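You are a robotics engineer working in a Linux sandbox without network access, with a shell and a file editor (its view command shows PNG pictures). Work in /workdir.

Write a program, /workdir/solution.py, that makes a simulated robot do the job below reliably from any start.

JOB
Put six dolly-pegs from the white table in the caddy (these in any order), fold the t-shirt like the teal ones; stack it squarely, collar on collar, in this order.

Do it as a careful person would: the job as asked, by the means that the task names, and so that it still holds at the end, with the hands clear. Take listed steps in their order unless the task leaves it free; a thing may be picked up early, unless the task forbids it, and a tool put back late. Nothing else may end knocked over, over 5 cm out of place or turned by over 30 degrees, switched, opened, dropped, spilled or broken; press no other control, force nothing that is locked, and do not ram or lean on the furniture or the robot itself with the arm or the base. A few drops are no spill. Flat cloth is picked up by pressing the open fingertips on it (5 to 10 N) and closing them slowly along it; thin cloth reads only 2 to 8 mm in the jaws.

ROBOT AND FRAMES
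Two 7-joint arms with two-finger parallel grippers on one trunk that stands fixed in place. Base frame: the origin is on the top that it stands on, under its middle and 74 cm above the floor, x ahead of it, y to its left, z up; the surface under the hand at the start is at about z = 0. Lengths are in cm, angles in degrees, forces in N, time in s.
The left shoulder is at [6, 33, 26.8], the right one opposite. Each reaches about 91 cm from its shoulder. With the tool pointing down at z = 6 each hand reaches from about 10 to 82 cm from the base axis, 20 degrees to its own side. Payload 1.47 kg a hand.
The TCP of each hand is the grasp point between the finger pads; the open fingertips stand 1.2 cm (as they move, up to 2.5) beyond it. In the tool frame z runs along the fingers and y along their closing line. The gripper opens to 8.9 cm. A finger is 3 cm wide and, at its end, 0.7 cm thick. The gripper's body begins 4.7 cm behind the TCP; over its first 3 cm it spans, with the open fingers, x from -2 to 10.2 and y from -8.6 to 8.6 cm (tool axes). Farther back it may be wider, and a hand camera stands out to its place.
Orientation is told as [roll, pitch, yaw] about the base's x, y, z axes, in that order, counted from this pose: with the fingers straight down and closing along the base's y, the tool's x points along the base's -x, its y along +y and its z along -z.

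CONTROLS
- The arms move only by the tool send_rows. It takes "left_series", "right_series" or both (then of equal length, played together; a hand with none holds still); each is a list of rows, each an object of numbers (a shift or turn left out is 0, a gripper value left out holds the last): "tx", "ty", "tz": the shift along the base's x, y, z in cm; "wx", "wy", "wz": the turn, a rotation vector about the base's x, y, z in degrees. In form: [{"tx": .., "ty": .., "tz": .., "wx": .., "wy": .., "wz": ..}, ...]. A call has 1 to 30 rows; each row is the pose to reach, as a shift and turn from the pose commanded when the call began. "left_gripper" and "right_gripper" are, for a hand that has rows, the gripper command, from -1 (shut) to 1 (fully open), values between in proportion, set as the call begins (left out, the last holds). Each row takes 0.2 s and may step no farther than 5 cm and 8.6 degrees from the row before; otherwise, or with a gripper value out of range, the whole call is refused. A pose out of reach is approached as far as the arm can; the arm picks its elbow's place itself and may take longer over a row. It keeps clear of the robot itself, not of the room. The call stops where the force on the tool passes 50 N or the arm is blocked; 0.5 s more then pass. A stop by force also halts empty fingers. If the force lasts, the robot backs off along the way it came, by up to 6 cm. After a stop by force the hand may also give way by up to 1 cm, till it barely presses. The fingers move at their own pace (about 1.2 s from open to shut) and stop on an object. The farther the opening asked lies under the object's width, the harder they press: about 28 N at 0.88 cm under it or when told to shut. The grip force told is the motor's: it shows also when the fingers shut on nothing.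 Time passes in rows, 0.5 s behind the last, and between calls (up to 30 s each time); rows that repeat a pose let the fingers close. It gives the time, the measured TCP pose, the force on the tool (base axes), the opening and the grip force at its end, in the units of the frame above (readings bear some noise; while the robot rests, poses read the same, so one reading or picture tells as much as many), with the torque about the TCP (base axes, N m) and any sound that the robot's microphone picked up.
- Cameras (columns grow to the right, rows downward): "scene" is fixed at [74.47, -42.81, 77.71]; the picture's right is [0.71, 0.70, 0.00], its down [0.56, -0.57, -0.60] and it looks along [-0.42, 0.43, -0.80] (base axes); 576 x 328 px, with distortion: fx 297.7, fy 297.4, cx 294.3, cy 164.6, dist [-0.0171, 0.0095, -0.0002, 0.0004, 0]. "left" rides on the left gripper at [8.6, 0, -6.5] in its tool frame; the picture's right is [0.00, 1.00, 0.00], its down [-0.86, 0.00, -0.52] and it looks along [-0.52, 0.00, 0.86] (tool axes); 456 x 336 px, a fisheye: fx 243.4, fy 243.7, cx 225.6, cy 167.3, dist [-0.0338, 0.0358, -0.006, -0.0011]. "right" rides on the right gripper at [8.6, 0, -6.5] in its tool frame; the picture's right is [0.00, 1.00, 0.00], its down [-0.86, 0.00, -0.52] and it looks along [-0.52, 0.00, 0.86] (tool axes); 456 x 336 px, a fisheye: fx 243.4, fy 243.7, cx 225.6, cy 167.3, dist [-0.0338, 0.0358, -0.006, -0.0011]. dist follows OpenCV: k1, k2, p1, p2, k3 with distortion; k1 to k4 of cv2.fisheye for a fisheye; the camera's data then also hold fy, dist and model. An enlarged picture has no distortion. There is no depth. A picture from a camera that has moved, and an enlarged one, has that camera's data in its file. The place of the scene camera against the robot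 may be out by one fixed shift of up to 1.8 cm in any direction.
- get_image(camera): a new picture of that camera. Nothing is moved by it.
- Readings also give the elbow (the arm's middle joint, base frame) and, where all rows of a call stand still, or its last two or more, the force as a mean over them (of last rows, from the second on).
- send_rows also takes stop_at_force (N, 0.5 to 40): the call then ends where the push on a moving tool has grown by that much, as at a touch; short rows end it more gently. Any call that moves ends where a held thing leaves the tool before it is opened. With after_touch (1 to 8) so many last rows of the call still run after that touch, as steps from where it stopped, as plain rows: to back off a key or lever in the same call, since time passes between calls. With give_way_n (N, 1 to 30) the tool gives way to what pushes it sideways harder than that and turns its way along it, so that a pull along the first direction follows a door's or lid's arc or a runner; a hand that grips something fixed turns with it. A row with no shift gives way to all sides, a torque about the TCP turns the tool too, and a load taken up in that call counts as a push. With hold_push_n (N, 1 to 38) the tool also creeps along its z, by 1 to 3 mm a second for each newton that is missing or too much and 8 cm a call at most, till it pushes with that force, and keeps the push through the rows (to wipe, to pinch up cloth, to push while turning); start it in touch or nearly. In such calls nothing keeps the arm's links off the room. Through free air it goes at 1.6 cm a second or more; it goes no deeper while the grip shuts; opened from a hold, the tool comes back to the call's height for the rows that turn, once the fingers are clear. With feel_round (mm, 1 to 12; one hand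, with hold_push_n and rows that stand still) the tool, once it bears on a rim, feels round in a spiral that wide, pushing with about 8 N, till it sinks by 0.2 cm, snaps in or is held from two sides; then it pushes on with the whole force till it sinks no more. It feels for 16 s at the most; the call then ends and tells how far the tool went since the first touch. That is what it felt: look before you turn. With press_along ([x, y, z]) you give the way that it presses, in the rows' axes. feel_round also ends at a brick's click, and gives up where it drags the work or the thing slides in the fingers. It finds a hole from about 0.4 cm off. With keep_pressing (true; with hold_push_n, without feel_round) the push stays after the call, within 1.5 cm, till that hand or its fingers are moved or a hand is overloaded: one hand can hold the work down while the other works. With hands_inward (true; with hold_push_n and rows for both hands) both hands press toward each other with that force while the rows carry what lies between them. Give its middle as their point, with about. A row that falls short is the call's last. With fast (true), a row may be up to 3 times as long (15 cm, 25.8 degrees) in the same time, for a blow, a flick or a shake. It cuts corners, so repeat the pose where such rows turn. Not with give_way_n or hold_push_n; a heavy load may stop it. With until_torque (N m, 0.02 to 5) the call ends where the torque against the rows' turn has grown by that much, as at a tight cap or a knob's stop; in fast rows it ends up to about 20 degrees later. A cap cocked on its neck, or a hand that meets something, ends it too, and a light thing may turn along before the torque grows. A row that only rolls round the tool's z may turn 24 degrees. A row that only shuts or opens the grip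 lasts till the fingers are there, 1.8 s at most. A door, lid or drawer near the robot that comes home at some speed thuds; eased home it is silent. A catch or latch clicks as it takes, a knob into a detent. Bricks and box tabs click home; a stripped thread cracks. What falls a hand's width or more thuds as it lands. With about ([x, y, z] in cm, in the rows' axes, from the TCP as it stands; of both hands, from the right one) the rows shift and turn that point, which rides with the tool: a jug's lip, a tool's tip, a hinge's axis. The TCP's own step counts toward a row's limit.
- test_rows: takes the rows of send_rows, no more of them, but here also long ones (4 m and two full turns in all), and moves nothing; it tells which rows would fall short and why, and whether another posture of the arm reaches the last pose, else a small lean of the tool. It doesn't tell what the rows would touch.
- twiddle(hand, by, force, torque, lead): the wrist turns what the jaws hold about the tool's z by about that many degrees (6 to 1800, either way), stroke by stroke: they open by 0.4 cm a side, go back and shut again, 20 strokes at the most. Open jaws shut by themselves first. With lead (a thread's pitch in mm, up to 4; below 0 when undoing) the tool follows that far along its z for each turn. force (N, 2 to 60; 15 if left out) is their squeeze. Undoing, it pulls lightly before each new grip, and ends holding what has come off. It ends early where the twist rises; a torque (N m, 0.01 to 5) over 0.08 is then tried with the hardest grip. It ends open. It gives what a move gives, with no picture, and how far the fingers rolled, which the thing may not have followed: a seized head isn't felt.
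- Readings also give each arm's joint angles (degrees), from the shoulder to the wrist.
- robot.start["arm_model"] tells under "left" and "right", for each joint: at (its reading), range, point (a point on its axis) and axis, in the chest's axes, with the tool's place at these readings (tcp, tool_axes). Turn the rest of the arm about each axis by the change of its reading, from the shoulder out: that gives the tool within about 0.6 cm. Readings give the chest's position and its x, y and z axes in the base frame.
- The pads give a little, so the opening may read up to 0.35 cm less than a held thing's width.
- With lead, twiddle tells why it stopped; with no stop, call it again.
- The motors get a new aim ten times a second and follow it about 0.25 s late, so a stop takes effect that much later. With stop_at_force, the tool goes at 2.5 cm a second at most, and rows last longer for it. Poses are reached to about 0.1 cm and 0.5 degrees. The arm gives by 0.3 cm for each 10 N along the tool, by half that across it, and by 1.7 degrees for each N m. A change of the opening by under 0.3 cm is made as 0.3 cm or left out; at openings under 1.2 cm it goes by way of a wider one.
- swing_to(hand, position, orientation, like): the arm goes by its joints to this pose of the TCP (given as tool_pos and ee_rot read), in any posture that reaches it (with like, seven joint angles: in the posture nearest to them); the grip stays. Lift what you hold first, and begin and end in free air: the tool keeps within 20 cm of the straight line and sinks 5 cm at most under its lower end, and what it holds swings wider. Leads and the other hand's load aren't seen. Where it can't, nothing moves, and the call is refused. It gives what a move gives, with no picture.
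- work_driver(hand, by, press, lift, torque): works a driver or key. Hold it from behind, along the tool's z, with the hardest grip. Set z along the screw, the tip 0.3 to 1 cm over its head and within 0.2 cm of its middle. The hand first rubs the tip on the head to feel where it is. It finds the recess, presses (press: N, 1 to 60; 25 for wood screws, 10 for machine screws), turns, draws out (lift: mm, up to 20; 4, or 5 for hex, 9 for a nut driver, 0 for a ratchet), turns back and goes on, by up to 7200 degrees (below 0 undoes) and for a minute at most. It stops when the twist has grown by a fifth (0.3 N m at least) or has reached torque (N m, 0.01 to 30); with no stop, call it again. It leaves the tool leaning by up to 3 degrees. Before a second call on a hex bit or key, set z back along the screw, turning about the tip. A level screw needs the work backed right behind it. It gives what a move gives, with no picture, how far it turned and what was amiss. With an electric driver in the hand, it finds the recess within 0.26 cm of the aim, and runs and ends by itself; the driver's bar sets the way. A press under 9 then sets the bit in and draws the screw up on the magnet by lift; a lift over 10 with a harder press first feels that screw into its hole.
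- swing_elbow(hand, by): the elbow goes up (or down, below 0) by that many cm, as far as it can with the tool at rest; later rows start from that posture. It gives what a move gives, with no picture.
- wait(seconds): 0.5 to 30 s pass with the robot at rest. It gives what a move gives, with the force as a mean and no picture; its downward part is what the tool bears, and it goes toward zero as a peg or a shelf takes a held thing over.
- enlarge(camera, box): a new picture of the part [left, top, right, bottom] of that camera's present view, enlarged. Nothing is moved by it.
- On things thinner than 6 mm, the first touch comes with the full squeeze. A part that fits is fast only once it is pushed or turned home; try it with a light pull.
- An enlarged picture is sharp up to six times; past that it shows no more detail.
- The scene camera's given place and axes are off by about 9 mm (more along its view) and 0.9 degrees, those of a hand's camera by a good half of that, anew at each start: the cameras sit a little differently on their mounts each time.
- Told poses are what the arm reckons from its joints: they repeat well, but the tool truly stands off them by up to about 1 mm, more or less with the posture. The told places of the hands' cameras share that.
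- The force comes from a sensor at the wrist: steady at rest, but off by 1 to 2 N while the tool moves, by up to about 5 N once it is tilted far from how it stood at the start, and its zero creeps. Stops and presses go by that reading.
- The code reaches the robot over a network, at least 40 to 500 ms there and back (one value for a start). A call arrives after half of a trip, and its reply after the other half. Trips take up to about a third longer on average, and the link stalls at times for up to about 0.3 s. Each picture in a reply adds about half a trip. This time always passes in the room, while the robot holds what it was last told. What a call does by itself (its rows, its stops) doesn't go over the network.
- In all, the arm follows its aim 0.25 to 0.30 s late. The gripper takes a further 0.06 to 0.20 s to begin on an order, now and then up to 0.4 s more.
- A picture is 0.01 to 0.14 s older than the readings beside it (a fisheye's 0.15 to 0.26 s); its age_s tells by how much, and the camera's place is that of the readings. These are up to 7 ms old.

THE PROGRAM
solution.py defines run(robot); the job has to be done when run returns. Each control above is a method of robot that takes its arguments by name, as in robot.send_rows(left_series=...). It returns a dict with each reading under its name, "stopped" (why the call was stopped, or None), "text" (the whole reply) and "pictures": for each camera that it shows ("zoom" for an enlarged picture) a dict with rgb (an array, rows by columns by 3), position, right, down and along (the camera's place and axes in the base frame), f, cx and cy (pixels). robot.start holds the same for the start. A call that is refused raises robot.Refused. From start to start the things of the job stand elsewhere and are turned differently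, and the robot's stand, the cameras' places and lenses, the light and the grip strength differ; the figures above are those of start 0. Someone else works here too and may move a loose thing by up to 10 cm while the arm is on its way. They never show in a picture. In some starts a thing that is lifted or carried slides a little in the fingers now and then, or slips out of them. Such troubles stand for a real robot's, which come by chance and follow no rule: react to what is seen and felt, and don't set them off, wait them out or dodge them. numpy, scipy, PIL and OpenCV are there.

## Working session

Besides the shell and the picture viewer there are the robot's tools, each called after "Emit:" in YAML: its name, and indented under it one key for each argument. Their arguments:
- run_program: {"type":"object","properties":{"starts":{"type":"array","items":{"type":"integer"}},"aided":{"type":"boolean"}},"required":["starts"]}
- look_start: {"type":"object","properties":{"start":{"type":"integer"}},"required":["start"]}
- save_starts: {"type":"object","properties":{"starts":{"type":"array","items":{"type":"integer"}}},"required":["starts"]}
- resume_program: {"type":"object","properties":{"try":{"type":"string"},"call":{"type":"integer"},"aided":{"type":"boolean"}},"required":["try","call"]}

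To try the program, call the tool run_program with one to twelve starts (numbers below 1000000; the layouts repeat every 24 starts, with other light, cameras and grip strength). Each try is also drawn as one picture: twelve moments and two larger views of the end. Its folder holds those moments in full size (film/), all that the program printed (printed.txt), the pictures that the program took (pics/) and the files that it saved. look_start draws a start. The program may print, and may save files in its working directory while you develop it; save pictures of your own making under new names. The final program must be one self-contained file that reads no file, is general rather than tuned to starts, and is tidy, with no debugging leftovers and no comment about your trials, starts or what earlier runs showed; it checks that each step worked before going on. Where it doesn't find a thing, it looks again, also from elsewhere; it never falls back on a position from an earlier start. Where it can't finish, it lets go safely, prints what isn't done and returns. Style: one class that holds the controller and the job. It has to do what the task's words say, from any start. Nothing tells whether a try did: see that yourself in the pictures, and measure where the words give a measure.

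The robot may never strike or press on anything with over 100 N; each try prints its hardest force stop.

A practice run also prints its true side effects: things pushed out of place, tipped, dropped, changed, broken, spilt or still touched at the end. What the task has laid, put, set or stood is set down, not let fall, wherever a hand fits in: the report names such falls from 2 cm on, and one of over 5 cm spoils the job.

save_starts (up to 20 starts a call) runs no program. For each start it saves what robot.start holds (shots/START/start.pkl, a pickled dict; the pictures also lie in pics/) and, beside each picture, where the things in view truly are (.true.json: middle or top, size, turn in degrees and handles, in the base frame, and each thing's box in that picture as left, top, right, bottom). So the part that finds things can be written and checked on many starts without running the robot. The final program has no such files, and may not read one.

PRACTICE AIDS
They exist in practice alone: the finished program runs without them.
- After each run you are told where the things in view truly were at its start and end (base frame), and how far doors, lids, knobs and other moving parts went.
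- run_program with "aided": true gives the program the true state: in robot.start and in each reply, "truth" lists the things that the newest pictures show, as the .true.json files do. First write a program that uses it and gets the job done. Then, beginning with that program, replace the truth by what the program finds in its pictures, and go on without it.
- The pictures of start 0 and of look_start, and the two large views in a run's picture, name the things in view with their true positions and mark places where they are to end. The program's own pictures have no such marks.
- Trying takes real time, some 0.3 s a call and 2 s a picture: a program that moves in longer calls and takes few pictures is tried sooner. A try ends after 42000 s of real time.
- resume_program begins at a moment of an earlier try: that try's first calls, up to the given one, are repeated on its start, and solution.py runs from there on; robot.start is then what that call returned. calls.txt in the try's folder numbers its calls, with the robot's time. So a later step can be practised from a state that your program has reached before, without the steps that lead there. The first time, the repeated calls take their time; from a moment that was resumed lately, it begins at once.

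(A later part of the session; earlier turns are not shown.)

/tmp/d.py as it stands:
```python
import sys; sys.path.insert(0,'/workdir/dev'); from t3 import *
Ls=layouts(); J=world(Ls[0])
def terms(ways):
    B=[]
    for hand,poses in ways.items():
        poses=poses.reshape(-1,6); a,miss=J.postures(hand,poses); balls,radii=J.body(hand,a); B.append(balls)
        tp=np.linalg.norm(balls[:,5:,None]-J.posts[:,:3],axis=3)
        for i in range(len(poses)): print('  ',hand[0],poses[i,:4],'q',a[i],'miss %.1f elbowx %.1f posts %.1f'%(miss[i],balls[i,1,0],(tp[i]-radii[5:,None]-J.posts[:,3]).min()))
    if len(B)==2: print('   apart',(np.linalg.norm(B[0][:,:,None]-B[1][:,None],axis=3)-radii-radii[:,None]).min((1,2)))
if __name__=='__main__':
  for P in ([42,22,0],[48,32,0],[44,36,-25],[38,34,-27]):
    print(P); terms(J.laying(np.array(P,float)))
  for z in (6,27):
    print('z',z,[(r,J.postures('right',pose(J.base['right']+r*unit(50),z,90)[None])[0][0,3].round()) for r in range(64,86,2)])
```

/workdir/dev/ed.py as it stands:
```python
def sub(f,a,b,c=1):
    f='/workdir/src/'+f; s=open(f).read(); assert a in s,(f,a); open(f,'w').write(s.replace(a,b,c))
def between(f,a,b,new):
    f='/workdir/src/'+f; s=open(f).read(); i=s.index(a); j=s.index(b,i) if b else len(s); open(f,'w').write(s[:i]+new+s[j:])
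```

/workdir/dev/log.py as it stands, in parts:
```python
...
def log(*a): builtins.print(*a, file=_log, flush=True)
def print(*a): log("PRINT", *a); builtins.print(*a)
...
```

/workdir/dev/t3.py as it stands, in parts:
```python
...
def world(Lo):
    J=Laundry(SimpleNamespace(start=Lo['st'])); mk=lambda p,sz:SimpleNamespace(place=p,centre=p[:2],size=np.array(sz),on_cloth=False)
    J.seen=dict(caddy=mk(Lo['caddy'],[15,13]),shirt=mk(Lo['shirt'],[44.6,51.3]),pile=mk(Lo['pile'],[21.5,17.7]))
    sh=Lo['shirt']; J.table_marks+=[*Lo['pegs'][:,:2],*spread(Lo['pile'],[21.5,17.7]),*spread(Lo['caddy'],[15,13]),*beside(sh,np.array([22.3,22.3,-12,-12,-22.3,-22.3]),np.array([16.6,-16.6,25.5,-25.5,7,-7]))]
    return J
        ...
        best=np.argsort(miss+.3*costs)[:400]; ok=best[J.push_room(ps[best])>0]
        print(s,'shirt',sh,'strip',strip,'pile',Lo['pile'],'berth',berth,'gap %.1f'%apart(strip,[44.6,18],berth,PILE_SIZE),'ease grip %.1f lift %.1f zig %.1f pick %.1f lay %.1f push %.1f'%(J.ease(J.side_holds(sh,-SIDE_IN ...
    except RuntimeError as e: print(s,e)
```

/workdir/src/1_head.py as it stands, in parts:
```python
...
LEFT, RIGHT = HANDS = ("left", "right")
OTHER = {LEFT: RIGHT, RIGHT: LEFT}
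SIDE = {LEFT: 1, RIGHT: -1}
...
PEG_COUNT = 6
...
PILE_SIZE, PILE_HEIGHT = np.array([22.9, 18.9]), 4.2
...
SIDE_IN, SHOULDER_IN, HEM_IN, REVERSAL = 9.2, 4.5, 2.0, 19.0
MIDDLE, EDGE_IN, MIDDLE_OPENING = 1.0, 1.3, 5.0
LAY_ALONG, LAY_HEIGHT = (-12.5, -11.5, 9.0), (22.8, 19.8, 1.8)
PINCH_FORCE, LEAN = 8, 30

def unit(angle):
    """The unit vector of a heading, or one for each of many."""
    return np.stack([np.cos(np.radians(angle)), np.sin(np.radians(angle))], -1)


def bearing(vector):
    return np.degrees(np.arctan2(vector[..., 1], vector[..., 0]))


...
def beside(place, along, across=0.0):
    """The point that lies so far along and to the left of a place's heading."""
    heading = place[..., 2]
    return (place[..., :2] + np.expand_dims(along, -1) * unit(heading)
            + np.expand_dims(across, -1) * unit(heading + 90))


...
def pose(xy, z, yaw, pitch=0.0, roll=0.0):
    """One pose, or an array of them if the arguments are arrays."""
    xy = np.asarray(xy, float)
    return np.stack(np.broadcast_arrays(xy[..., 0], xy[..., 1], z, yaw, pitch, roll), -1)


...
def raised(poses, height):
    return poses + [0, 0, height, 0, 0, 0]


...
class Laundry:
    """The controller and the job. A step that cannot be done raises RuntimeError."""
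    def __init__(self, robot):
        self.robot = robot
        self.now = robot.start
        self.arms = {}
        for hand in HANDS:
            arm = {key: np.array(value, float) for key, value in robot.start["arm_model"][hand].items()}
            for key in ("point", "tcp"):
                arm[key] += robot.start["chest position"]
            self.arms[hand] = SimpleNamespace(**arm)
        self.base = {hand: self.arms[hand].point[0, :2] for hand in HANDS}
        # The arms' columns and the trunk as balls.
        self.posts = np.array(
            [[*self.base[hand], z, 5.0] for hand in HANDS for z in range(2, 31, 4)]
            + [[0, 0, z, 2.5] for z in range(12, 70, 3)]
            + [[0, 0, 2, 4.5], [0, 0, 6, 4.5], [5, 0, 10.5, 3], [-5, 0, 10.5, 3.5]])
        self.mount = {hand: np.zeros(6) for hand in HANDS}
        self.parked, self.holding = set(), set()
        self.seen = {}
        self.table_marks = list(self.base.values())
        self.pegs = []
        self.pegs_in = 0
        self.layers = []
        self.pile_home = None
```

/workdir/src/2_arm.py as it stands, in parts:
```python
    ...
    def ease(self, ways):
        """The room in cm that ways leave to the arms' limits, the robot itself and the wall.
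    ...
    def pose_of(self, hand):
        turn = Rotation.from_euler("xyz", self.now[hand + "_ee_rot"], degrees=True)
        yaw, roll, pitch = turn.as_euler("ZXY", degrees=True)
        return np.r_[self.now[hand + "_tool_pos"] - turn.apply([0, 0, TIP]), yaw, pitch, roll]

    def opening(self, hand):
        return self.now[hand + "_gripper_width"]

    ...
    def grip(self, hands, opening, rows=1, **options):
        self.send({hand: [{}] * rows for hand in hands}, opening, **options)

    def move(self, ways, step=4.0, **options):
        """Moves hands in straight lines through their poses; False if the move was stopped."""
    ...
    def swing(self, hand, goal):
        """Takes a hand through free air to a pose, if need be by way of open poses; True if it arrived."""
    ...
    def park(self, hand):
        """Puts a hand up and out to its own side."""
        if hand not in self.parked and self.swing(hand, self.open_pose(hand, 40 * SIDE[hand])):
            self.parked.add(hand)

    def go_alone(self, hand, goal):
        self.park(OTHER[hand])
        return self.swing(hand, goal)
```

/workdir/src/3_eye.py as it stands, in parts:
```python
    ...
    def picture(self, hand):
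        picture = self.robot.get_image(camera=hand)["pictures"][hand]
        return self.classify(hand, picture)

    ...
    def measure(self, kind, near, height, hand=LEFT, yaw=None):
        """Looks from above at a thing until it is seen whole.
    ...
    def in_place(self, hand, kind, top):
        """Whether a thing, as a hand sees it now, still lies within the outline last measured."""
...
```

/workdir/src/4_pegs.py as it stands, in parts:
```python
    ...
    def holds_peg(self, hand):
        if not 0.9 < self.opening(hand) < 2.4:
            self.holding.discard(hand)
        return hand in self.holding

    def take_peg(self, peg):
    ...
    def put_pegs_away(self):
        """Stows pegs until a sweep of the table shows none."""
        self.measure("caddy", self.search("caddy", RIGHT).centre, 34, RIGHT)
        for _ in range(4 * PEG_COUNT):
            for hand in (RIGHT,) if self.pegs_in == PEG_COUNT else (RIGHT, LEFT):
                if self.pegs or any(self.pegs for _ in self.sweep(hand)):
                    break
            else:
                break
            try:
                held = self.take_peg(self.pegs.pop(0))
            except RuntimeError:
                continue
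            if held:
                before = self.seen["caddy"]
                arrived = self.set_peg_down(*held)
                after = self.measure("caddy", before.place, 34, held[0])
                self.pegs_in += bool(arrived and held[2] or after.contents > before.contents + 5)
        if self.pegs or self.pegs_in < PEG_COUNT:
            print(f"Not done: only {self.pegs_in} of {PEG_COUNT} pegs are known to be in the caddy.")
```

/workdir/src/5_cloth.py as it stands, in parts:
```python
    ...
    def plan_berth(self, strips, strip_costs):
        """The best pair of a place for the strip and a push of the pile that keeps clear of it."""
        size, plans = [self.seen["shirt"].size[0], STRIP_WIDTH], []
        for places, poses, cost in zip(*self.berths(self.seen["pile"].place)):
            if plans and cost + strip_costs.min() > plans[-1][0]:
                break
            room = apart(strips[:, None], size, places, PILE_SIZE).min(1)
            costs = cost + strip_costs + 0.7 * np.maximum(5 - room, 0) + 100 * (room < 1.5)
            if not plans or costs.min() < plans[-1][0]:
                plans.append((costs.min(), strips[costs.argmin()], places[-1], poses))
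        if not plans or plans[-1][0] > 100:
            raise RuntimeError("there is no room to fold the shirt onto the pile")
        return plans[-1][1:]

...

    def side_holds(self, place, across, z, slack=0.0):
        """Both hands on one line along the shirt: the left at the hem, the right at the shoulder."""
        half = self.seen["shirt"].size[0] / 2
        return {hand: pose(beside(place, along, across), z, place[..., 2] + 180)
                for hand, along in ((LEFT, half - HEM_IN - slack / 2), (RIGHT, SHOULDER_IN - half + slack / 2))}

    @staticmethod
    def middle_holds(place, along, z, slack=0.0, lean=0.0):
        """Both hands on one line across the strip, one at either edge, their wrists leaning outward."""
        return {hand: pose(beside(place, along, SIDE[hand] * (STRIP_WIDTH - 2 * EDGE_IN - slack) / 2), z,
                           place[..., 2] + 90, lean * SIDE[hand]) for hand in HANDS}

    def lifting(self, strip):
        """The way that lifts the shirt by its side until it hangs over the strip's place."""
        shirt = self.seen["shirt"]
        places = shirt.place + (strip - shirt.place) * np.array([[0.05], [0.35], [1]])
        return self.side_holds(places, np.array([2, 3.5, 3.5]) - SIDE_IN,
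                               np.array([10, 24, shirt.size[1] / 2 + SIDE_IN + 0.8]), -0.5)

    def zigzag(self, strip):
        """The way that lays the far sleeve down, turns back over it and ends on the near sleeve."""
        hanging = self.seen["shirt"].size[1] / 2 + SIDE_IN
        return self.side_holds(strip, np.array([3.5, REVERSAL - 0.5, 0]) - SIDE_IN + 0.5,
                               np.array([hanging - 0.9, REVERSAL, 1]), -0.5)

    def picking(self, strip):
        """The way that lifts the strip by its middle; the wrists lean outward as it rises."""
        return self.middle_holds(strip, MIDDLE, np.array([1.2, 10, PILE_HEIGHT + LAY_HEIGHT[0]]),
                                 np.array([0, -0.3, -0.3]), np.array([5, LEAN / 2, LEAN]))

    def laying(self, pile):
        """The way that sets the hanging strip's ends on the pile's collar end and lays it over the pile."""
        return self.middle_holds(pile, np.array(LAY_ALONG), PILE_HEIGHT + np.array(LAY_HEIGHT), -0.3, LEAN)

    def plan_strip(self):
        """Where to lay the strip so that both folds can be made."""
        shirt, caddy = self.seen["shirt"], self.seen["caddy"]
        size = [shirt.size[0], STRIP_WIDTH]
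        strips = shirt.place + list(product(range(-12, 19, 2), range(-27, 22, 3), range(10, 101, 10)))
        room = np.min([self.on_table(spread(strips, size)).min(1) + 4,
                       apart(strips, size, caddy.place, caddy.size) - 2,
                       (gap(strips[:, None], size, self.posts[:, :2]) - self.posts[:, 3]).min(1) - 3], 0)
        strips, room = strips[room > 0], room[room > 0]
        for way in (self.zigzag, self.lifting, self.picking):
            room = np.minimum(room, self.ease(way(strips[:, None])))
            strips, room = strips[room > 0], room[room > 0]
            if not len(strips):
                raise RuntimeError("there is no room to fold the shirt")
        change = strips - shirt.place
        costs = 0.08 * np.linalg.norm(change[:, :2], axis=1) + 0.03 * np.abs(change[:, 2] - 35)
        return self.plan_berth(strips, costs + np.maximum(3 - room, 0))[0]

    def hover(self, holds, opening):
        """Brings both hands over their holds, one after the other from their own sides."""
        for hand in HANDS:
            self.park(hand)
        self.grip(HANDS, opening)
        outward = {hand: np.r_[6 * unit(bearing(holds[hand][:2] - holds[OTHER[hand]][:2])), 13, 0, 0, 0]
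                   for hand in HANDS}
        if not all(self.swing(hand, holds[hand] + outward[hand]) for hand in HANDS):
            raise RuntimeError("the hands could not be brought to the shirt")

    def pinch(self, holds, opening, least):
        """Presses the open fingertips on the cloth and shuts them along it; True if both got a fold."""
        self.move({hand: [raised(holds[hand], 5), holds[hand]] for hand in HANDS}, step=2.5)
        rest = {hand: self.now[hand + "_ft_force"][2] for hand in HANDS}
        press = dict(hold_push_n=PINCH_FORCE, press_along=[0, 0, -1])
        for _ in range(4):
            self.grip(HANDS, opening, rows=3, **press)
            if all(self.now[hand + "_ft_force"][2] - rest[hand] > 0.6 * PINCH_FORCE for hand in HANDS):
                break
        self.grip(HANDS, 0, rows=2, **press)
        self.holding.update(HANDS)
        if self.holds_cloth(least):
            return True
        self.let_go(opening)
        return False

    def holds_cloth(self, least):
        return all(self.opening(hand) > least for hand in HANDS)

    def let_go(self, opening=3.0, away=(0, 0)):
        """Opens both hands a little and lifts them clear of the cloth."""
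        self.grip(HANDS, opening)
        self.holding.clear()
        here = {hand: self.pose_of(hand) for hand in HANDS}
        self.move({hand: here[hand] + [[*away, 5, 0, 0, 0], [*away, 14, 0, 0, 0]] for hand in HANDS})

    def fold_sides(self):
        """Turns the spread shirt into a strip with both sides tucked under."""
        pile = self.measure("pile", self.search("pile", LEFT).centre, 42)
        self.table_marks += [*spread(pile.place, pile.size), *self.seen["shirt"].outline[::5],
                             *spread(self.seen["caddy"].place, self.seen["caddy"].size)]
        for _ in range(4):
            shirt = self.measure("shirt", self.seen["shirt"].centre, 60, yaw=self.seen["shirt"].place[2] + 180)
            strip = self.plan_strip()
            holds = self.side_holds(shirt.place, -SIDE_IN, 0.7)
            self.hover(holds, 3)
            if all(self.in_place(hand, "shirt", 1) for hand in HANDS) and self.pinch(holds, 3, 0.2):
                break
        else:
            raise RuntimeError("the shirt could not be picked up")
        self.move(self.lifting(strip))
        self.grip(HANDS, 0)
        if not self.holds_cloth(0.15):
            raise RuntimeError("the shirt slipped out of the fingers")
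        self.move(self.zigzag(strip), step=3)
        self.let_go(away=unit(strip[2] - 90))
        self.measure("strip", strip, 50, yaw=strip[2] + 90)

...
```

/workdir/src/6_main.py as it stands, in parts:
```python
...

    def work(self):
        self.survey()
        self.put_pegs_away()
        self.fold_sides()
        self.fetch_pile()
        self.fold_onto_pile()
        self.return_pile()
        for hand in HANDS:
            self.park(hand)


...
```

View /tmp/o.png

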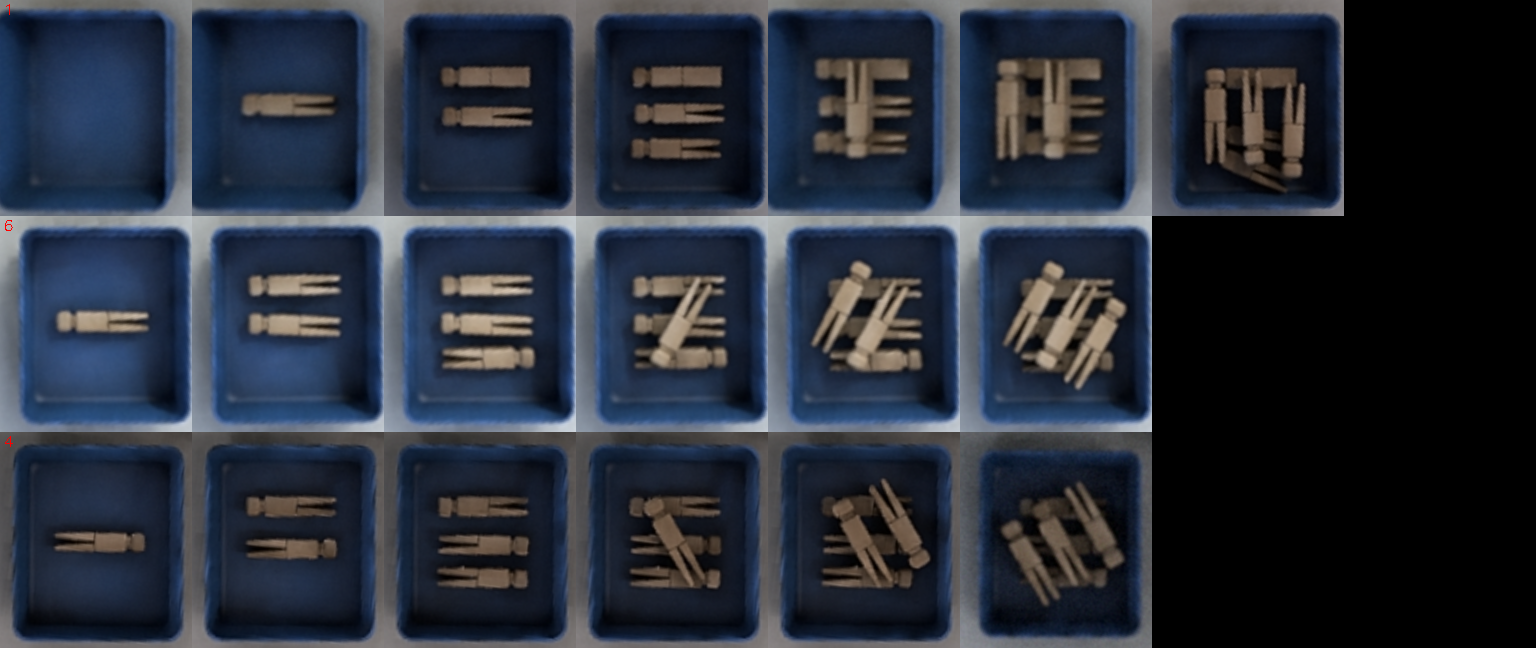

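```bash
cd /workdir; cp -r src /tmp/src_013; PYTHONPATH=dev python3 - <<'E'
from ed import *
sub('4_pegs.py',"""                    self.holding.discard(hand)
                    self.grip([hand], 2.3)
""","""                    self.move({hand: raised(self.pose_of(hand), 0.25)})
                    self.holding.discard(hand)
                    self.grip([hand], 2.3)
""")
between('5_cloth.py','    def side_holds','    def plan_strip','''    def side_holds(self, place, across, z, slack=0.0):
        """Both hands on one line along the shirt: the left at the hem, the right at the shoulder."""
        half = self.seen["shirt"].size[0] / 2
        return {hand: pose(beside(place, along, across), z, place[..., 2] + 180)
                for hand, along in ((LEFT, half - HEM_IN - slack / 2), (RIGHT, SHOULDER_IN - half + slack / 2))}

    @staticmethod
    def middle_holds(place, along, z, slack=0.0):
        """Both hands on one line across the strip, one at either edge, their wrists leaning apart."""
        return {hand: pose(beside(place, along, SIDE[hand] * (HOLD_SPAN - slack) / 2), z,
                           place[..., 2] + 90, SPLAY * SIDE[hand]) for hand in HANDS}

    def leaning(self, holds, inward, outward, floor=0.0):
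        """Fills in both hands' ways and leans each wrist toward the middle of its arm's reach.

        inward and outward limit the lean toward and away from the other hand; every lean
        fades out near the floor.
        """
        ways = {}
        for hand, corners in holds.items():
            count = corners.shape[-2]
            ticks = np.linspace(0, count - 1, 3 * count - 2)
            way = np.maximum(1 - np.abs(ticks[:, None] - np.arange(count)), 0) @ corners
            offset = way[..., :2] - self.base[hand]
            lean = np.interp(np.linalg.norm(offset, axis=-1), LEAN_RADII, (LEAN, 0, 0, -LEAN))
            pitch, roll = np.moveaxis(unit(way[..., 3] - bearing(offset)), -1, 0) * lean
            apart = np.sign((corners - holds[OTHER[hand]])[..., :1, :2] * unit(corners[..., :1, 3])).sum(-1)
            way[..., 4] += apart * np.clip(apart * pitch, -inward, outward) * np.clip((way[..., 2] - 1) / 5, 0, 1)
            way[..., 5] += roll * np.clip((way[..., 2] - floor - 1.5) / 10, 0, 1)
            ways[hand] = way
        return ways

    def lifting(self, strip):
        """The way that lifts the shirt by its side until it hangs over the strip's place."""
        shirt = self.seen["shirt"]
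        places = shirt.place + (strip - shirt.place) * np.array([[0.05], [0.35], [1]])
        heights = np.array([10, 24, shirt.size[1] / 2 + SIDE_IN + 0.8])
        return self.leaning(self.side_holds(places, np.array([2, 3.5, 3.5]) - SIDE_IN, heights, -0.5), TWIST, TWIST)

    def zigzag(self, strip):
        """The way that lays the far sleeve down, turns back over it and ends on the near sleeve."""
        heights = np.array([self.seen["shirt"].size[1] / 2 + SIDE_IN - 0.9, REVERSAL, 1])
        across = np.array([4, REVERSAL, 0.5]) - SIDE_IN
        return self.leaning(self.side_holds(strip, across, heights, -0.5), TWIST, TWIST)

    def picking(self, strip):
        """The way that lifts the strip by its middle."""
        heights = np.array([1.2, PILE_HEIGHT + LAY_HEIGHT[0]])
        return self.leaning(self.middle_holds(strip, MIDDLE, heights, np.array([0, TAUT])), 0, LEAN)

    def carrying(self, strip, pile):
        """The way that takes the hanging strip over the pile's collar end."""
        places = np.linspace(strip + [*MIDDLE * unit(strip[2]), 0], pile + [*LAY_ALONG[0] * unit(pile[2]), 0], 3)
        return self.leaning(self.middle_holds(places, 0.0, PILE_HEIGHT + LAY_HEIGHT[0], TAUT), 0, LEAN)

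    def laying(self, pile):
        """The way that sets the hanging strip's ends on the pile's collar end and lays it over the pile."""
        holds = self.middle_holds(pile, np.array(LAY_ALONG), PILE_HEIGHT + np.array(LAY_HEIGHT), TAUT)
        return self.leaning(holds, 0, LEAN, PILE_HEIGHT)

''')
sub('5_cloth.py',"""            apart = np.sign((corners - holds[OTHER[hand]])[..., :1, :2] * unit(corners[..., :1, 3])).sum(-1)
            way[..., 4] += apart * np.clip(apart * pitch, -inward, outward) * np.clip((way[..., 2] - 1) / 5, 0, 1)
""","""            pitch = SIDE[hand] * np.clip(SIDE[hand] * pitch, -inward, outward)
            way[..., 4] += pitch * np.clip((way[..., 2] - 1) / 5, 0, 1)
""")
sub('1_head.py','MIDDLE, EDGE_IN, MIDDLE_OPENING = 1.0, 1.3, 5.0','MIDDLE, HOLD_SPAN, MIDDLE_OPENING, TAUT, SPLAY = 1.0, 15.4, 5.0, -0.3, 5')
sub('1_head.py','PINCH_FORCE, LEAN = 8, 30','PINCH_FORCE, LEAN, TWIST = 8, 38, 12\nLEAN_RADII = (20, 42, 50, 72)')
sub('5_cloth.py','''            if not plans or costs.min() < plans[-1][0]:
                plans.append((costs.min(), strips[costs.argmin()], places[-1], poses))
''','''            strip = strips[costs.argmin()]
            if (not plans or costs.min() < plans[-1][0]) and self.ease(self.carrying(strip, places[-1])) > 0:
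                plans.append((costs.min(), strip, places[-1], poses))
''')
sub('5_cloth.py','range(10, 101, 10)','range(0, 91, 10)')
sub('5_cloth.py','0.03 * np.abs(change[:, 2] - 35)','0.02 * np.abs(change[:, 2])')
E
sed -i "s/push %.1f'%/carry %.1f push %.1f'%/; s/J.push_room(poses\[None\])\[0\])/J.ease(J.carrying(strip,berth)),J.push_room(poses[None])[0])/" dev/t3.py; time python3 dev/t3.py
```

```text
0 shirt [41. 24. -0.] strip [41. 24. -0.] pile [44. 63. -5.] berth [40. 49. -5.] gap 5.2 ease grip 3.9 lift 2.2 zig 2.4 pick 2.3 lay 3.2 carry 3.2 push 10.2 back 0.0 t 4.3 1.7
1 shirt [47. 16. -3.] strip [45. 16. -3.] pile [37. 59. 25.] berth [41. 41.  3.] gap 5.1 ease grip 3.3 lift 2.5 zig 2.7 pick 2.3 lay 4.7 carry 4.8 push 12.1 back 0.0 t 4.7 1.9
2 shirt [41. 24. -0.] strip [41. 24. -0.] pile [43. 63.  7.] berth [40. 49. -5.] gap 5.2 ease grip 3.9 lift 2.2 zig 2.4 pick 2.3 lay 3.0 carry 3.4 push 13.3 back 0.0 t 3.4 1.5
3 shirt [46. 24. -0.] strip [46. 12. -0.] pile [47. 64. 33.] berth [48. 38.  1.] gap 7.2 ease grip 1.7 lift 3.8 zig 3.9 pick 2.2 lay 3.5 carry 3.9 push 14.7 back 0.0 t 3.9 1.2
4 shirt [48. 19.  1.] strip [48. 16.  1.] pile [ 53.  60. -15.] berth [48. 43. -8.] gap 6.3 ease grip 3.3 lift 3.6 zig 3.9 pick 2.3 lay 3.7 carry 5.3 push 9.5 back 0.0 t 6.0 1.8
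5 shirt [41. 24. -0.] strip [41.  9. -0.] pile [49. 63. 33.] berth [53. 34. -3.] gap 6.0 ease grip 3.9 lift 3.5 zig 3.1 pick 2.2 lay 3.5 carry 2.5 push 15.4 back 0.0 t 5.0 1.1
6 shirt [39. 24. -1.] strip [39. 24.  9.] pile [ 38.  62. -12.] berth [35. 51. -2.] gap 6.6 ease grip 4.3 lift 3.4 zig 4.3 pick 2.3 lay 2.9 carry 2.9 push 6.3 back 0.8 t 4.8 1.7
7 shirt [46. 23. -1.] strip [46. 23.  9.] pile [33. 67. 18.] berth [37. 49. -4.] gap 7.0 ease grip 1.7 lift 4.5 zig 5.2 pick 2.3 lay 2.9 carry 2.9 push 12.4 back 0.0 t 5.0 1.6
8 shirt [43. 24.  2.] strip [43. 24.  2.] pile [37. 64. 18.] berth [36. 49.  0.] gap 6.5 ease grip 4.0 lift 2.7 zig 3.2 pick 2.3 lay 3.2 carry 4.9 push 13.4 back 0.0 t 5.9 1.7
9 shirt [40. 19. -3.] strip [40. 13. -3.] pile [53. 63. 29.] berth [52. 36. -3.] gap 5.0 ease grip 5.3 lift 3.6 zig 2.7 pick 2.2 lay 2.9 carry 3.2 push 11.8 back 0.0 t 5.9 1.2
10 shirt [41. 25.  1.] strip [41. 25.  1.] pile [35. 65. 10.] berth [36. 50. -2.] gap 6.0 ease grip 3.7 lift 2.2 zig 2.5 pick 2.3 lay 3.0 carry 3.7 push 11.3 back 0.0 t 3.9 1.6
11 shirt [46. 19. -0.] strip [46. 19. -0.] pile [42. 64. -9.] berth [41. 46. -2.] gap 8.3 ease grip 3.7 lift 2.6 zig 3.1 pick 2.3 lay 3.4 carry 5.6 push 7.9 back 0.0 t 4.7 1.8
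12 shirt [46. 19. -0.] strip [46. 13. -0.] pile [57. 56.  2.] berth [ 54.  41. -16.] gap 6.8 ease grip 3.7 lift 4.2 zig 4.0 pick 2.3 lay 3.0 carry 3.0 push 10.3 back 0.0 t 5.5 1.5
13 shirt [45. 19.  2.] strip [45. 19.  2.] pile [55. 63. -7.] berth [46. 44. -7.] gap 4.8 ease grip 5.0 lift 3.5 zig 4.0 pick 2.3 lay 3.4 carry 5.4 push 5.2 back 0.0 t 4.7 1.3
14 shirt [35. 16.  3.] strip [35. 16.  3.] pile [31. 63.  0.] berth [33. 51.  0.] gap 16.2 ease grip 6.3 lift 7.0 zig 3.6 pick 2.2 lay 3.1 carry 3.3 push 6.9 back 0.0 t 3.3 1.5
15 shirt [46. 19. -0.] strip [46. 19. -0.] pile [ 47.  58. -20.] berth [42. 47. -6.] gap 8.4 ease grip 3.7 lift 2.5 zig 3.1 pick 2.3 lay 3.2 carry 4.2 push 7.4 back 0.0 t 4.4 1.9
16 shirt [40. 19.  1.] strip [40. 13.  1.] pile [47. 62. 27.] berth [49. 38. -2.] gap 5.9 ease grip 6.7 lift 5.7 zig 3.4 pick 2.2 lay 3.9 carry 3.2 push 16.5 back 0.0 t 5.5 1.2
17 shirt [30. -6. -1.] strip [34. -3. -1.] pile [ 38.  34. -27.] berth [40. 20. -9.] gap 3.0 ease grip -1.0 lift 4.5 zig 0.6 pick 2.2 lay 2.8 carry 2.5 push 5.0 back 0.0 t 4.4 2.9
19 shirt [ 39.  20. -10.] strip [39. 20. 10.] pile [27. 65. 26.] berth [33. 48.  4.] gap 8.7 ease grip 3.1 lift 2.3 zig 5.0 pick 2.3 lay 3.4 carry 3.4 push 9.4 back 0.0 t 4.4 1.4
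20 shirt [46. 19. -0.] strip [46. 19. -0.] pile [49. 60.  2.] berth [ 48.  45. -10.] gap 5.6 ease grip 3.7 lift 2.6 zig 3.1 pick 2.3 lay 3.0 carry 3.6 push 13.6 back 0.0 t 4.1 1.5
21 shirt [31. -6. -0.] strip [35. -3. -0.] pile [ 32.  38. -13.] berth [32. 29. -2.] gap 12.7 ease grip -1.0 lift 4.5 zig 1.0 pick 2.2 lay 1.0 carry 1.0 push 1.0 back 0.0 t 2.9 2.2
real	2m11.537s
user	2m1.174s
sys	0m8.749s
```

```bash
cd /workdir; python3 - <<'E'
exec(open('/tmp/d.py').read().split("if __name__")[0])
for s in (17,21):
    J=world(Ls[s]); sh=Ls[s]['shirt']; print(s,Ls[s]['caddy'])
    terms(J.side_holds(sh,-SIDE_IN,np.array([.7,13])))
    for p in (10,20):
        h=J.side_holds(sh,-SIDE_IN,np.array([.7,13])); h[RIGHT][:,4]=-p; terms({RIGHT:h[RIGHT]})
    print('mirror'); 
    terms({hand: pose(beside(sh, along, SIDE_IN), np.array([.7,13]), 180) for hand, along in ((RIGHT, 20.3), (LEFT, -17.8))})
    print('far side'); 
    terms({hand: pose(beside(sh, along, SIDE_IN), np.array([.7,13]), 180) for hand, along in ((LEFT, 20.3), (RIGHT, -17.8))})
for s in (18,22,23): print(s,Ls[s]['shirt'],Ls[s]['pile'],Ls[s]['caddy'])
E
```

```text
17 [  9. -57.  55.]
   l [ 50. -16.   1. 179.] q [48. 50.  0. 77. -0. 54. 47.] miss 0.0 elbowx 20.9 posts 28.7
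   l [ 50. -16.  13. 179.] q [48. 41.  0. 70. -0. 69. 47.] miss 0.0 elbowx 18.9 posts 28.0
   r [ 12. -15.   1. 179.] q [ 72. -36.   0. 181.   0.  31.  72.] miss 5.1 elbowx 0.6 posts -0.9
   r [ 12. -15.  13. 179.] q [ 72. -63.   0. 173.   0.  70.  72.] miss 0.0 elbowx -2.1 posts 1.9
   apart [16. 18.]
   r [ 12. -15.   1. 179.] q [ 64. -29.   0. 181.  17.  33.  51.] miss 0.2 elbowx -0.2 posts -0.5
   r [ 12. -15.  13. 179.] q [ 60. -56.   0. 170.   9.  71.  58.] miss 0.0 elbowx -6.0 posts 3.3
   r [ 12. -15.   1. 179.] q [ 56. -20.   0. 175.  27.  40.  34.] miss 0.0 elbowx 0.3 posts 2.2
   r [ 12. -15.  13. 179.] q [ 51. -46.   0. 166.  16.  73.  45.] miss 0.0 elbowx -7.4 posts 4.8
mirror
   r [ 50.   3.   1. 180.] q [ 39.  34.   0. 105.   0.  42.  39.] miss 0.0 elbowx 18.6 posts 28.3
   r [ 50.   3.  13. 180.] q [ 39.  23.   0. 100.   0.  58.  39.] miss 0.0 elbowx 14.7 posts 28.0
   l [ 12.   3.   1. 180.] q [ 79.  -5.   0. 163.  -0.  23.  79.] miss 0.0 elbowx 5.4 posts 0.4
   l [ 12.   3.  13. 180.] q [ 79. -28.   0. 156.  -0.  52.  79.] miss 0.0 elbowx 3.3 posts 3.8
   apart [17. 15.]
far side
   l [ 50.   3.   1. 180.] q [ 34.  29.   0. 113.  -0.  38.  34.] miss 0.0 elbowx 17.5 posts 25.6
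   l [ 50.   3.  13. 180.] q [ 34.  16.   0. 108.  -0.  55.  34.] miss 0.0 elbowx 12.8 posts 26.3
   r [ 12.   3.   1. 180.] q [ 81.   4.   0. 150.   0.  25.  81.] miss 0.0 elbowx 6.4 posts 0.4
   r [ 12.   3.  13. 180.] q [ 81. -14.   0. 144.   0.  50.  81.] miss 0.0 elbowx 4.8 posts 3.8
   apart [15. 12.]
21 [ 33. -38. 101.]
   l [ 51. -15.   1. 180.] q [47. 51.  0. 74.  0. 55. 47.] miss 0.0 elbowx 21.6 posts 29.8
   l [ 51. -15.  13. 180.] q [47. 43.  0. 67.  0. 70. 47.] miss 0.0 elbowx 19.7 posts 29.1
   r [ 13. -15.   1. 180.] q [ 68. -34.   0. 181.   0.  29.  68.] miss 3.8 elbowx -0.1 posts -0.8
   r [ 13. -15.  13. 180.] q [ 68. -61.   0. 173.   0.  68.  68.] miss 0.0 elbowx -3.7 posts 2.2
   apart [16. 17.]
   r [ 13. -15.   1. 180.] q [ 61. -27.   0. 180.  16.  33.  47.] miss 0.0 elbowx -0.4 posts 0.3
   r [ 13. -15.  13. 180.] q [ 57. -53.   0. 169.   9.  70.  54.] miss 0.0 elbowx -6.7 posts 3.8
   r [ 13. -15.   1. 180.] q [ 53. -18.   0. 173.  25.  40.  31.] miss 0.0 elbowx 0.6 posts 3.0
   r [ 13. -15.  13. 180.] q [ 48. -43.   0. 165.  16.  73.  42.] miss 0.0 elbowx -7.3 posts 5.4
mirror
   r [ 51.   3.   1. 180.] q [ 39.  36.   0. 101.   0.  43.  39.] miss 0.0 elbowx 19.4 posts 29.2
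   r [ 51.   3.  13. 180.] q [39. 25.  0. 96.  0. 59. 39.] miss 0.0 elbowx 15.7 posts 28.9
   l [ 13.   3.   1. 180.] q [ 76.  -5.   0. 162.   0.  23.  76.] miss 0.0 elbowx 5.4 posts 1.4
   l [ 13.   3.  13. 180.] q [ 76. -27.   0. 155.   0.  52.  76.] miss 0.0 elbowx 2.9 posts 4.9
   apart [16. 14.]
far side
   l [ 51.   3.   1. 180.] q [ 33.  30.   0. 111.   0.  39.  33.] miss 0.0 elbowx 18.2 posts 26.3
   l [ 51.   3.  13. 180.] q [ 33.  18.   0. 106.   0.  56.  33.] miss 0.0 elbowx 13.6 posts 27.0
   r [ 13.   3.   1. 180.] q [ 79.   5.   0. 150.   0.  25.  79.] miss 0.0 elbowx 6.5 posts 1.4
   r [ 13.   3.  13. 180.] q [ 79. -14.   0. 144.   0.  50.  79.] miss 0.0 elbowx 4.7 posts 4.9
   apart [15. 12.]
18 [40. 11. -1.] None None
22 [40. 21.  2.] [ 47.  64. -11.] None
23 [36. 17.  4.] None None
```

```bash
cd /workdir; PYTHONPATH=dev python3 - <<'E'
from ed import *
between('5_cloth.py','    def side_holds','    @staticmethod\n    def middle_holds','''    def side_holds(self, place, across, z, slack=0.0):
        """Both hands on one line along the shirt, the left at the hem and the right at the shoulder.

        across counts from the line that is pinched toward the shirt's other side.
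        """
        half = self.seen["shirt"].size[0] / 2
        ends = {LEFT: half - HEM_IN - slack / 2, RIGHT: SHOULDER_IN - half + slack / 2}
        return {hand: pose(beside(place, ends[hand], self.side * (SIDE_IN - across)), z, place[..., 2] + 180)
                for hand in HANDS}

''')
between('5_cloth.py','    def lifting','    def carrying','''    def reaching_shirt(self):
        """The way down to one side of the spread shirt."""
        return self.leaning(self.side_holds(self.seen["shirt"].place, 0, np.array([13.7, 0.7])), TWIST, TWIST)

    def lifting(self, strip):
        """The way that lifts the shirt by its side until it hangs over the strip's place."""
        shirt = self.seen["shirt"]
        places = shirt.place + (strip - shirt.place) * np.array([[0.05], [0.35], [1]])
        heights = np.array([10, 24, shirt.size[1] / 2 + SIDE_IN + 0.8])
        return self.leaning(self.side_holds(places, np.array([2, 3.5, 3.5]), heights, -0.5), TWIST, TWIST)

    def zigzag(self, strip):
        """The way that lays the far sleeve down, turns back over it and ends on the near sleeve."""
        heights = np.array([self.seen["shirt"].size[1] / 2 + SIDE_IN - 0.9, REVERSAL, 1])
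        return self.leaning(self.side_holds(strip, np.array([4, REVERSAL, 0.5]), heights, -0.5), TWIST, TWIST)

    def reaching_strip(self, strip):
        """The way down to the strip's middle, from poses that leave the hands well apart."""
        holds = self.middle_holds(strip, MIDDLE, np.array([14, 6, 1.2]), np.array([-12, 0, 0]))
        return self.leaning(holds, 0, TWIST)

    def picking(self, strip):
        """The way that lifts the strip by its middle."""
        heights = np.array([1.2, PILE_HEIGHT + LAY_HEIGHT[0]])
        return self.leaning(self.middle_holds(strip, MIDDLE, heights, np.array([0, TAUT])), 0, LEAN)

''')
sub('5_cloth.py','''        """Where to lay the strip so that both folds can be made."""
        shirt, caddy = self.seen["shirt"], self.seen["caddy"]
''','''        """Chooses the side to lift the shirt by, and where to lay the strip so that both folds can be made."""
        for self.side in (-1, 1):
            if self.ease(self.reaching_shirt()) > 0:
                break
        shirt, caddy = self.seen["shirt"], self.seen["caddy"]
''')
sub('5_cloth.py','range(0, 91, 10)','range(-20, 71, 10)')
sub('5_cloth.py','(self.zigzag, self.lifting, self.picking)','(self.zigzag, self.picking, self.lifting, self.reaching_strip)')
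between('5_cloth.py','    def hover','        rest = {','''    def hover(self, ways, opening):
        """Brings both hands to the start of their ways, one after the other from their own sides."""
        for hand in HANDS:
            self.park(hand)
        self.grip(HANDS, opening)
        if not all(self.swing(hand, ways[hand][0]) for hand in HANDS):
            raise RuntimeError("the hands could not be brought to the shirt")

    def pinch(self, ways, opening, least):
        """Presses the open fingertips on the cloth and shuts them along it; True if both got a fold."""
        self.move(ways, step=2.5)
''')
between('5_cloth.py','    def holds_cloth','    def let_go','''    def holds_cloth(self, least):
        return all(self.opening(hand) > least for hand in HANDS)

    def carry(self, ways):
        """Takes the cloth along both hands' ways and makes sure that it is still held."""
        if not self.move(ways, step=3):
            raise RuntimeError("an arm was stopped while it carried the shirt")
        if not self.holds_cloth(0.12):
            raise RuntimeError("the shirt slipped out of the fingers")

''')
between('5_cloth.py','            holds = self.side_holds(shirt.place, -SIDE_IN',None,'''            ways = self.reaching_shirt()
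            self.hover(ways, 3)
            if all(self.in_place(hand, "shirt", 1) for hand in HANDS) and self.pinch(ways, 3, 0.2):
                break
        else:
            raise RuntimeError("the shirt could not be picked up")
        self.carry(self.lifting(strip))
        self.grip(HANDS, 0)
        self.carry(self.zigzag(strip))
        self.let_go(away=self.side * unit(strip[2] + 90))
        self.measure("strip", strip, 50, yaw=strip[2] + 90)

    def fold_onto_pile(self):
        """Lifts the strip across its middle and lays it, halved, onto the pile."""
        for _ in range(4):
            strip = self.seen["strip"].place
            ways = self.reaching_strip(strip)
            self.hover(ways, MIDDLE_OPENING)
            if self.in_place(LEFT, "strip", 2) and self.pinch(ways, MIDDLE_OPENING, 0.45):
                break
            self.measure("strip", strip, 50, yaw=strip[2] + 90)
        else:
            raise RuntimeError("the strip could not be picked up")
        pile = self.seen["pile"].place
        self.carry(self.picking(strip))
        self.carry(self.carrying(strip, pile))
        self.grip(HANDS, 0)
        self.carry(self.laying(pile))
        self.let_go(away=unit(pile[2]))
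        self.measure("stack", pile, 44)

''')
sub('1_head.py','        self.pile_home = None\n','        self.side = -1  # the side of its heading by which the shirt is lifted\n        self.pile_home = None\n')
between('6_main.py','    def work',None,'''    def set_down_whatever_is_held(self):
        """Lowers what the hands still hold until they touch, and lets go."""
        if self.holding:
            ways = {hand: self.pose_of(hand) * [1, 1, 0, 1, 0, 0] + [0, 0, 1, 0, 0, 0] for hand in self.holding}
            self.move(ways, step=1, stop_at_force=5)
            self.grip(ways, 3.0)
            self.holding.clear()
            self.move({hand: raised(self.pose_of(hand), 12) for hand in ways})

    def attempt(self, outcome, *steps):
        """Runs steps; if one fails, lets go safely and tells what is not done."""
        try:
            for step in steps:
                step()
            return True
        except (RuntimeError, self.robot.Refused) as trouble:
            print(f"Not done: {outcome} ({trouble}).")
            self.set_down_whatever_is_held()
            return False

    def work(self):
        if self.attempt("stowing the pegs, folding and stacking the shirt", self.survey):
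            self.attempt("stowing the pegs", self.put_pegs_away)
            self.attempt("folding and stacking the shirt", self.fold_sides, self.fetch_pile, self.fold_onto_pile)
            self.attempt("putting the pile back", self.return_pile)
        for hand in HANDS:
            self.park(hand)


def run(robot):
    Laundry(robot).work()
''')
sub('4_pegs.py','''            print(f"Not done: only {self.pegs_in} of {PEG_COUNT} pegs are known to be in the caddy.")''','''            raise RuntimeError(f"only {self.pegs_in} of {PEG_COUNT} are known to be in the caddy")''')
E
sed -i "s/J.ease(J.side_holds(sh,-SIDE_IN,np.array(\[.7,13\]))).min()/J.ease(J.reaching_shirt())/" dev/t3.py; python3 dev/t3.py 17 21 3 0
cat >> dev/log.py <<'E'
def _q(J): return " ".join(f"{h[0]}q{np.round(J.now[h+'_joint angles']).astype(int).tolist()}" for h in HANDS)
_carry = Laundry.carry
def _c(self, ways):
    try: _carry(self, ways)
    finally: log('carry', _q(self), 'w', [self.opening(h) for h in HANDS], 'off', [np.round(np.linalg.norm(self.pose_of(h)[:3] - ways[h][-1, :3]), 1).item() for h in HANDS])
Laundry.carry = _c
E
cat > dev/side.py <<'E'
# extra views of the finished stack
_fop = Laundry.fold_onto_pile
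def _fop2(self):
    _fop(self); P = self.seen['pile'].place
    for hand, face in ((LEFT, -90), (RIGHT, 90), (LEFT, 180)):
        g = pose(beside(P + [0, 0, face], -24), 9, P[2] + face + 180, -25)
        if self.ease({hand: g[None]}) > 0 and self.go_alone(hand, g): self.picture(hand); log('sideview', self.npic)
Laundry.fold_onto_pile = _fop2
E
bash dev/mk2.sh dev/log.py dev/side.py
```

```text
0 shirt [41. 24. -0.] strip [41. 24. -0.] pile [44. 63. -5.] berth [40. 49. -5.] gap 5.2 ease grip 4.9 lift 2.2 zig 2.4 pick 2.3 lay 3.2 carry 3.2 push 10.2 back 0.0 t 3.7 1.6
3 shirt [46. 24. -0.] strip [46. 12. -0.] pile [47. 64. 33.] berth [48. 38.  1.] gap 7.2 ease grip 5.2 lift 3.8 zig 3.9 pick 2.2 lay 3.5 carry 3.9 push 14.7 back 0.0 t 3.1 1.2
17 shirt [30. -6. -1.] strip [ 32. -15.  -1.] pile [ 38.  34. -27.] berth [37. 17. -5.] gap 12.4 ease grip 0.4 lift 1.9 zig 2.9 pick 2.2 lay 3.3 carry 2.5 push 4.0 back 0.0 t 2.9 2.4
21 shirt [31. -6. -0.] strip [ 33. -15.  -0.] pile [ 32.  38. -13.] berth [32. 29. -2.] gap 24.7 ease grip 1.4 lift 3.1 zig 1.7 pick 2.2 lay 1.0 carry 1.0 push 1.0 back 0.0 t 2.4 2.2
```

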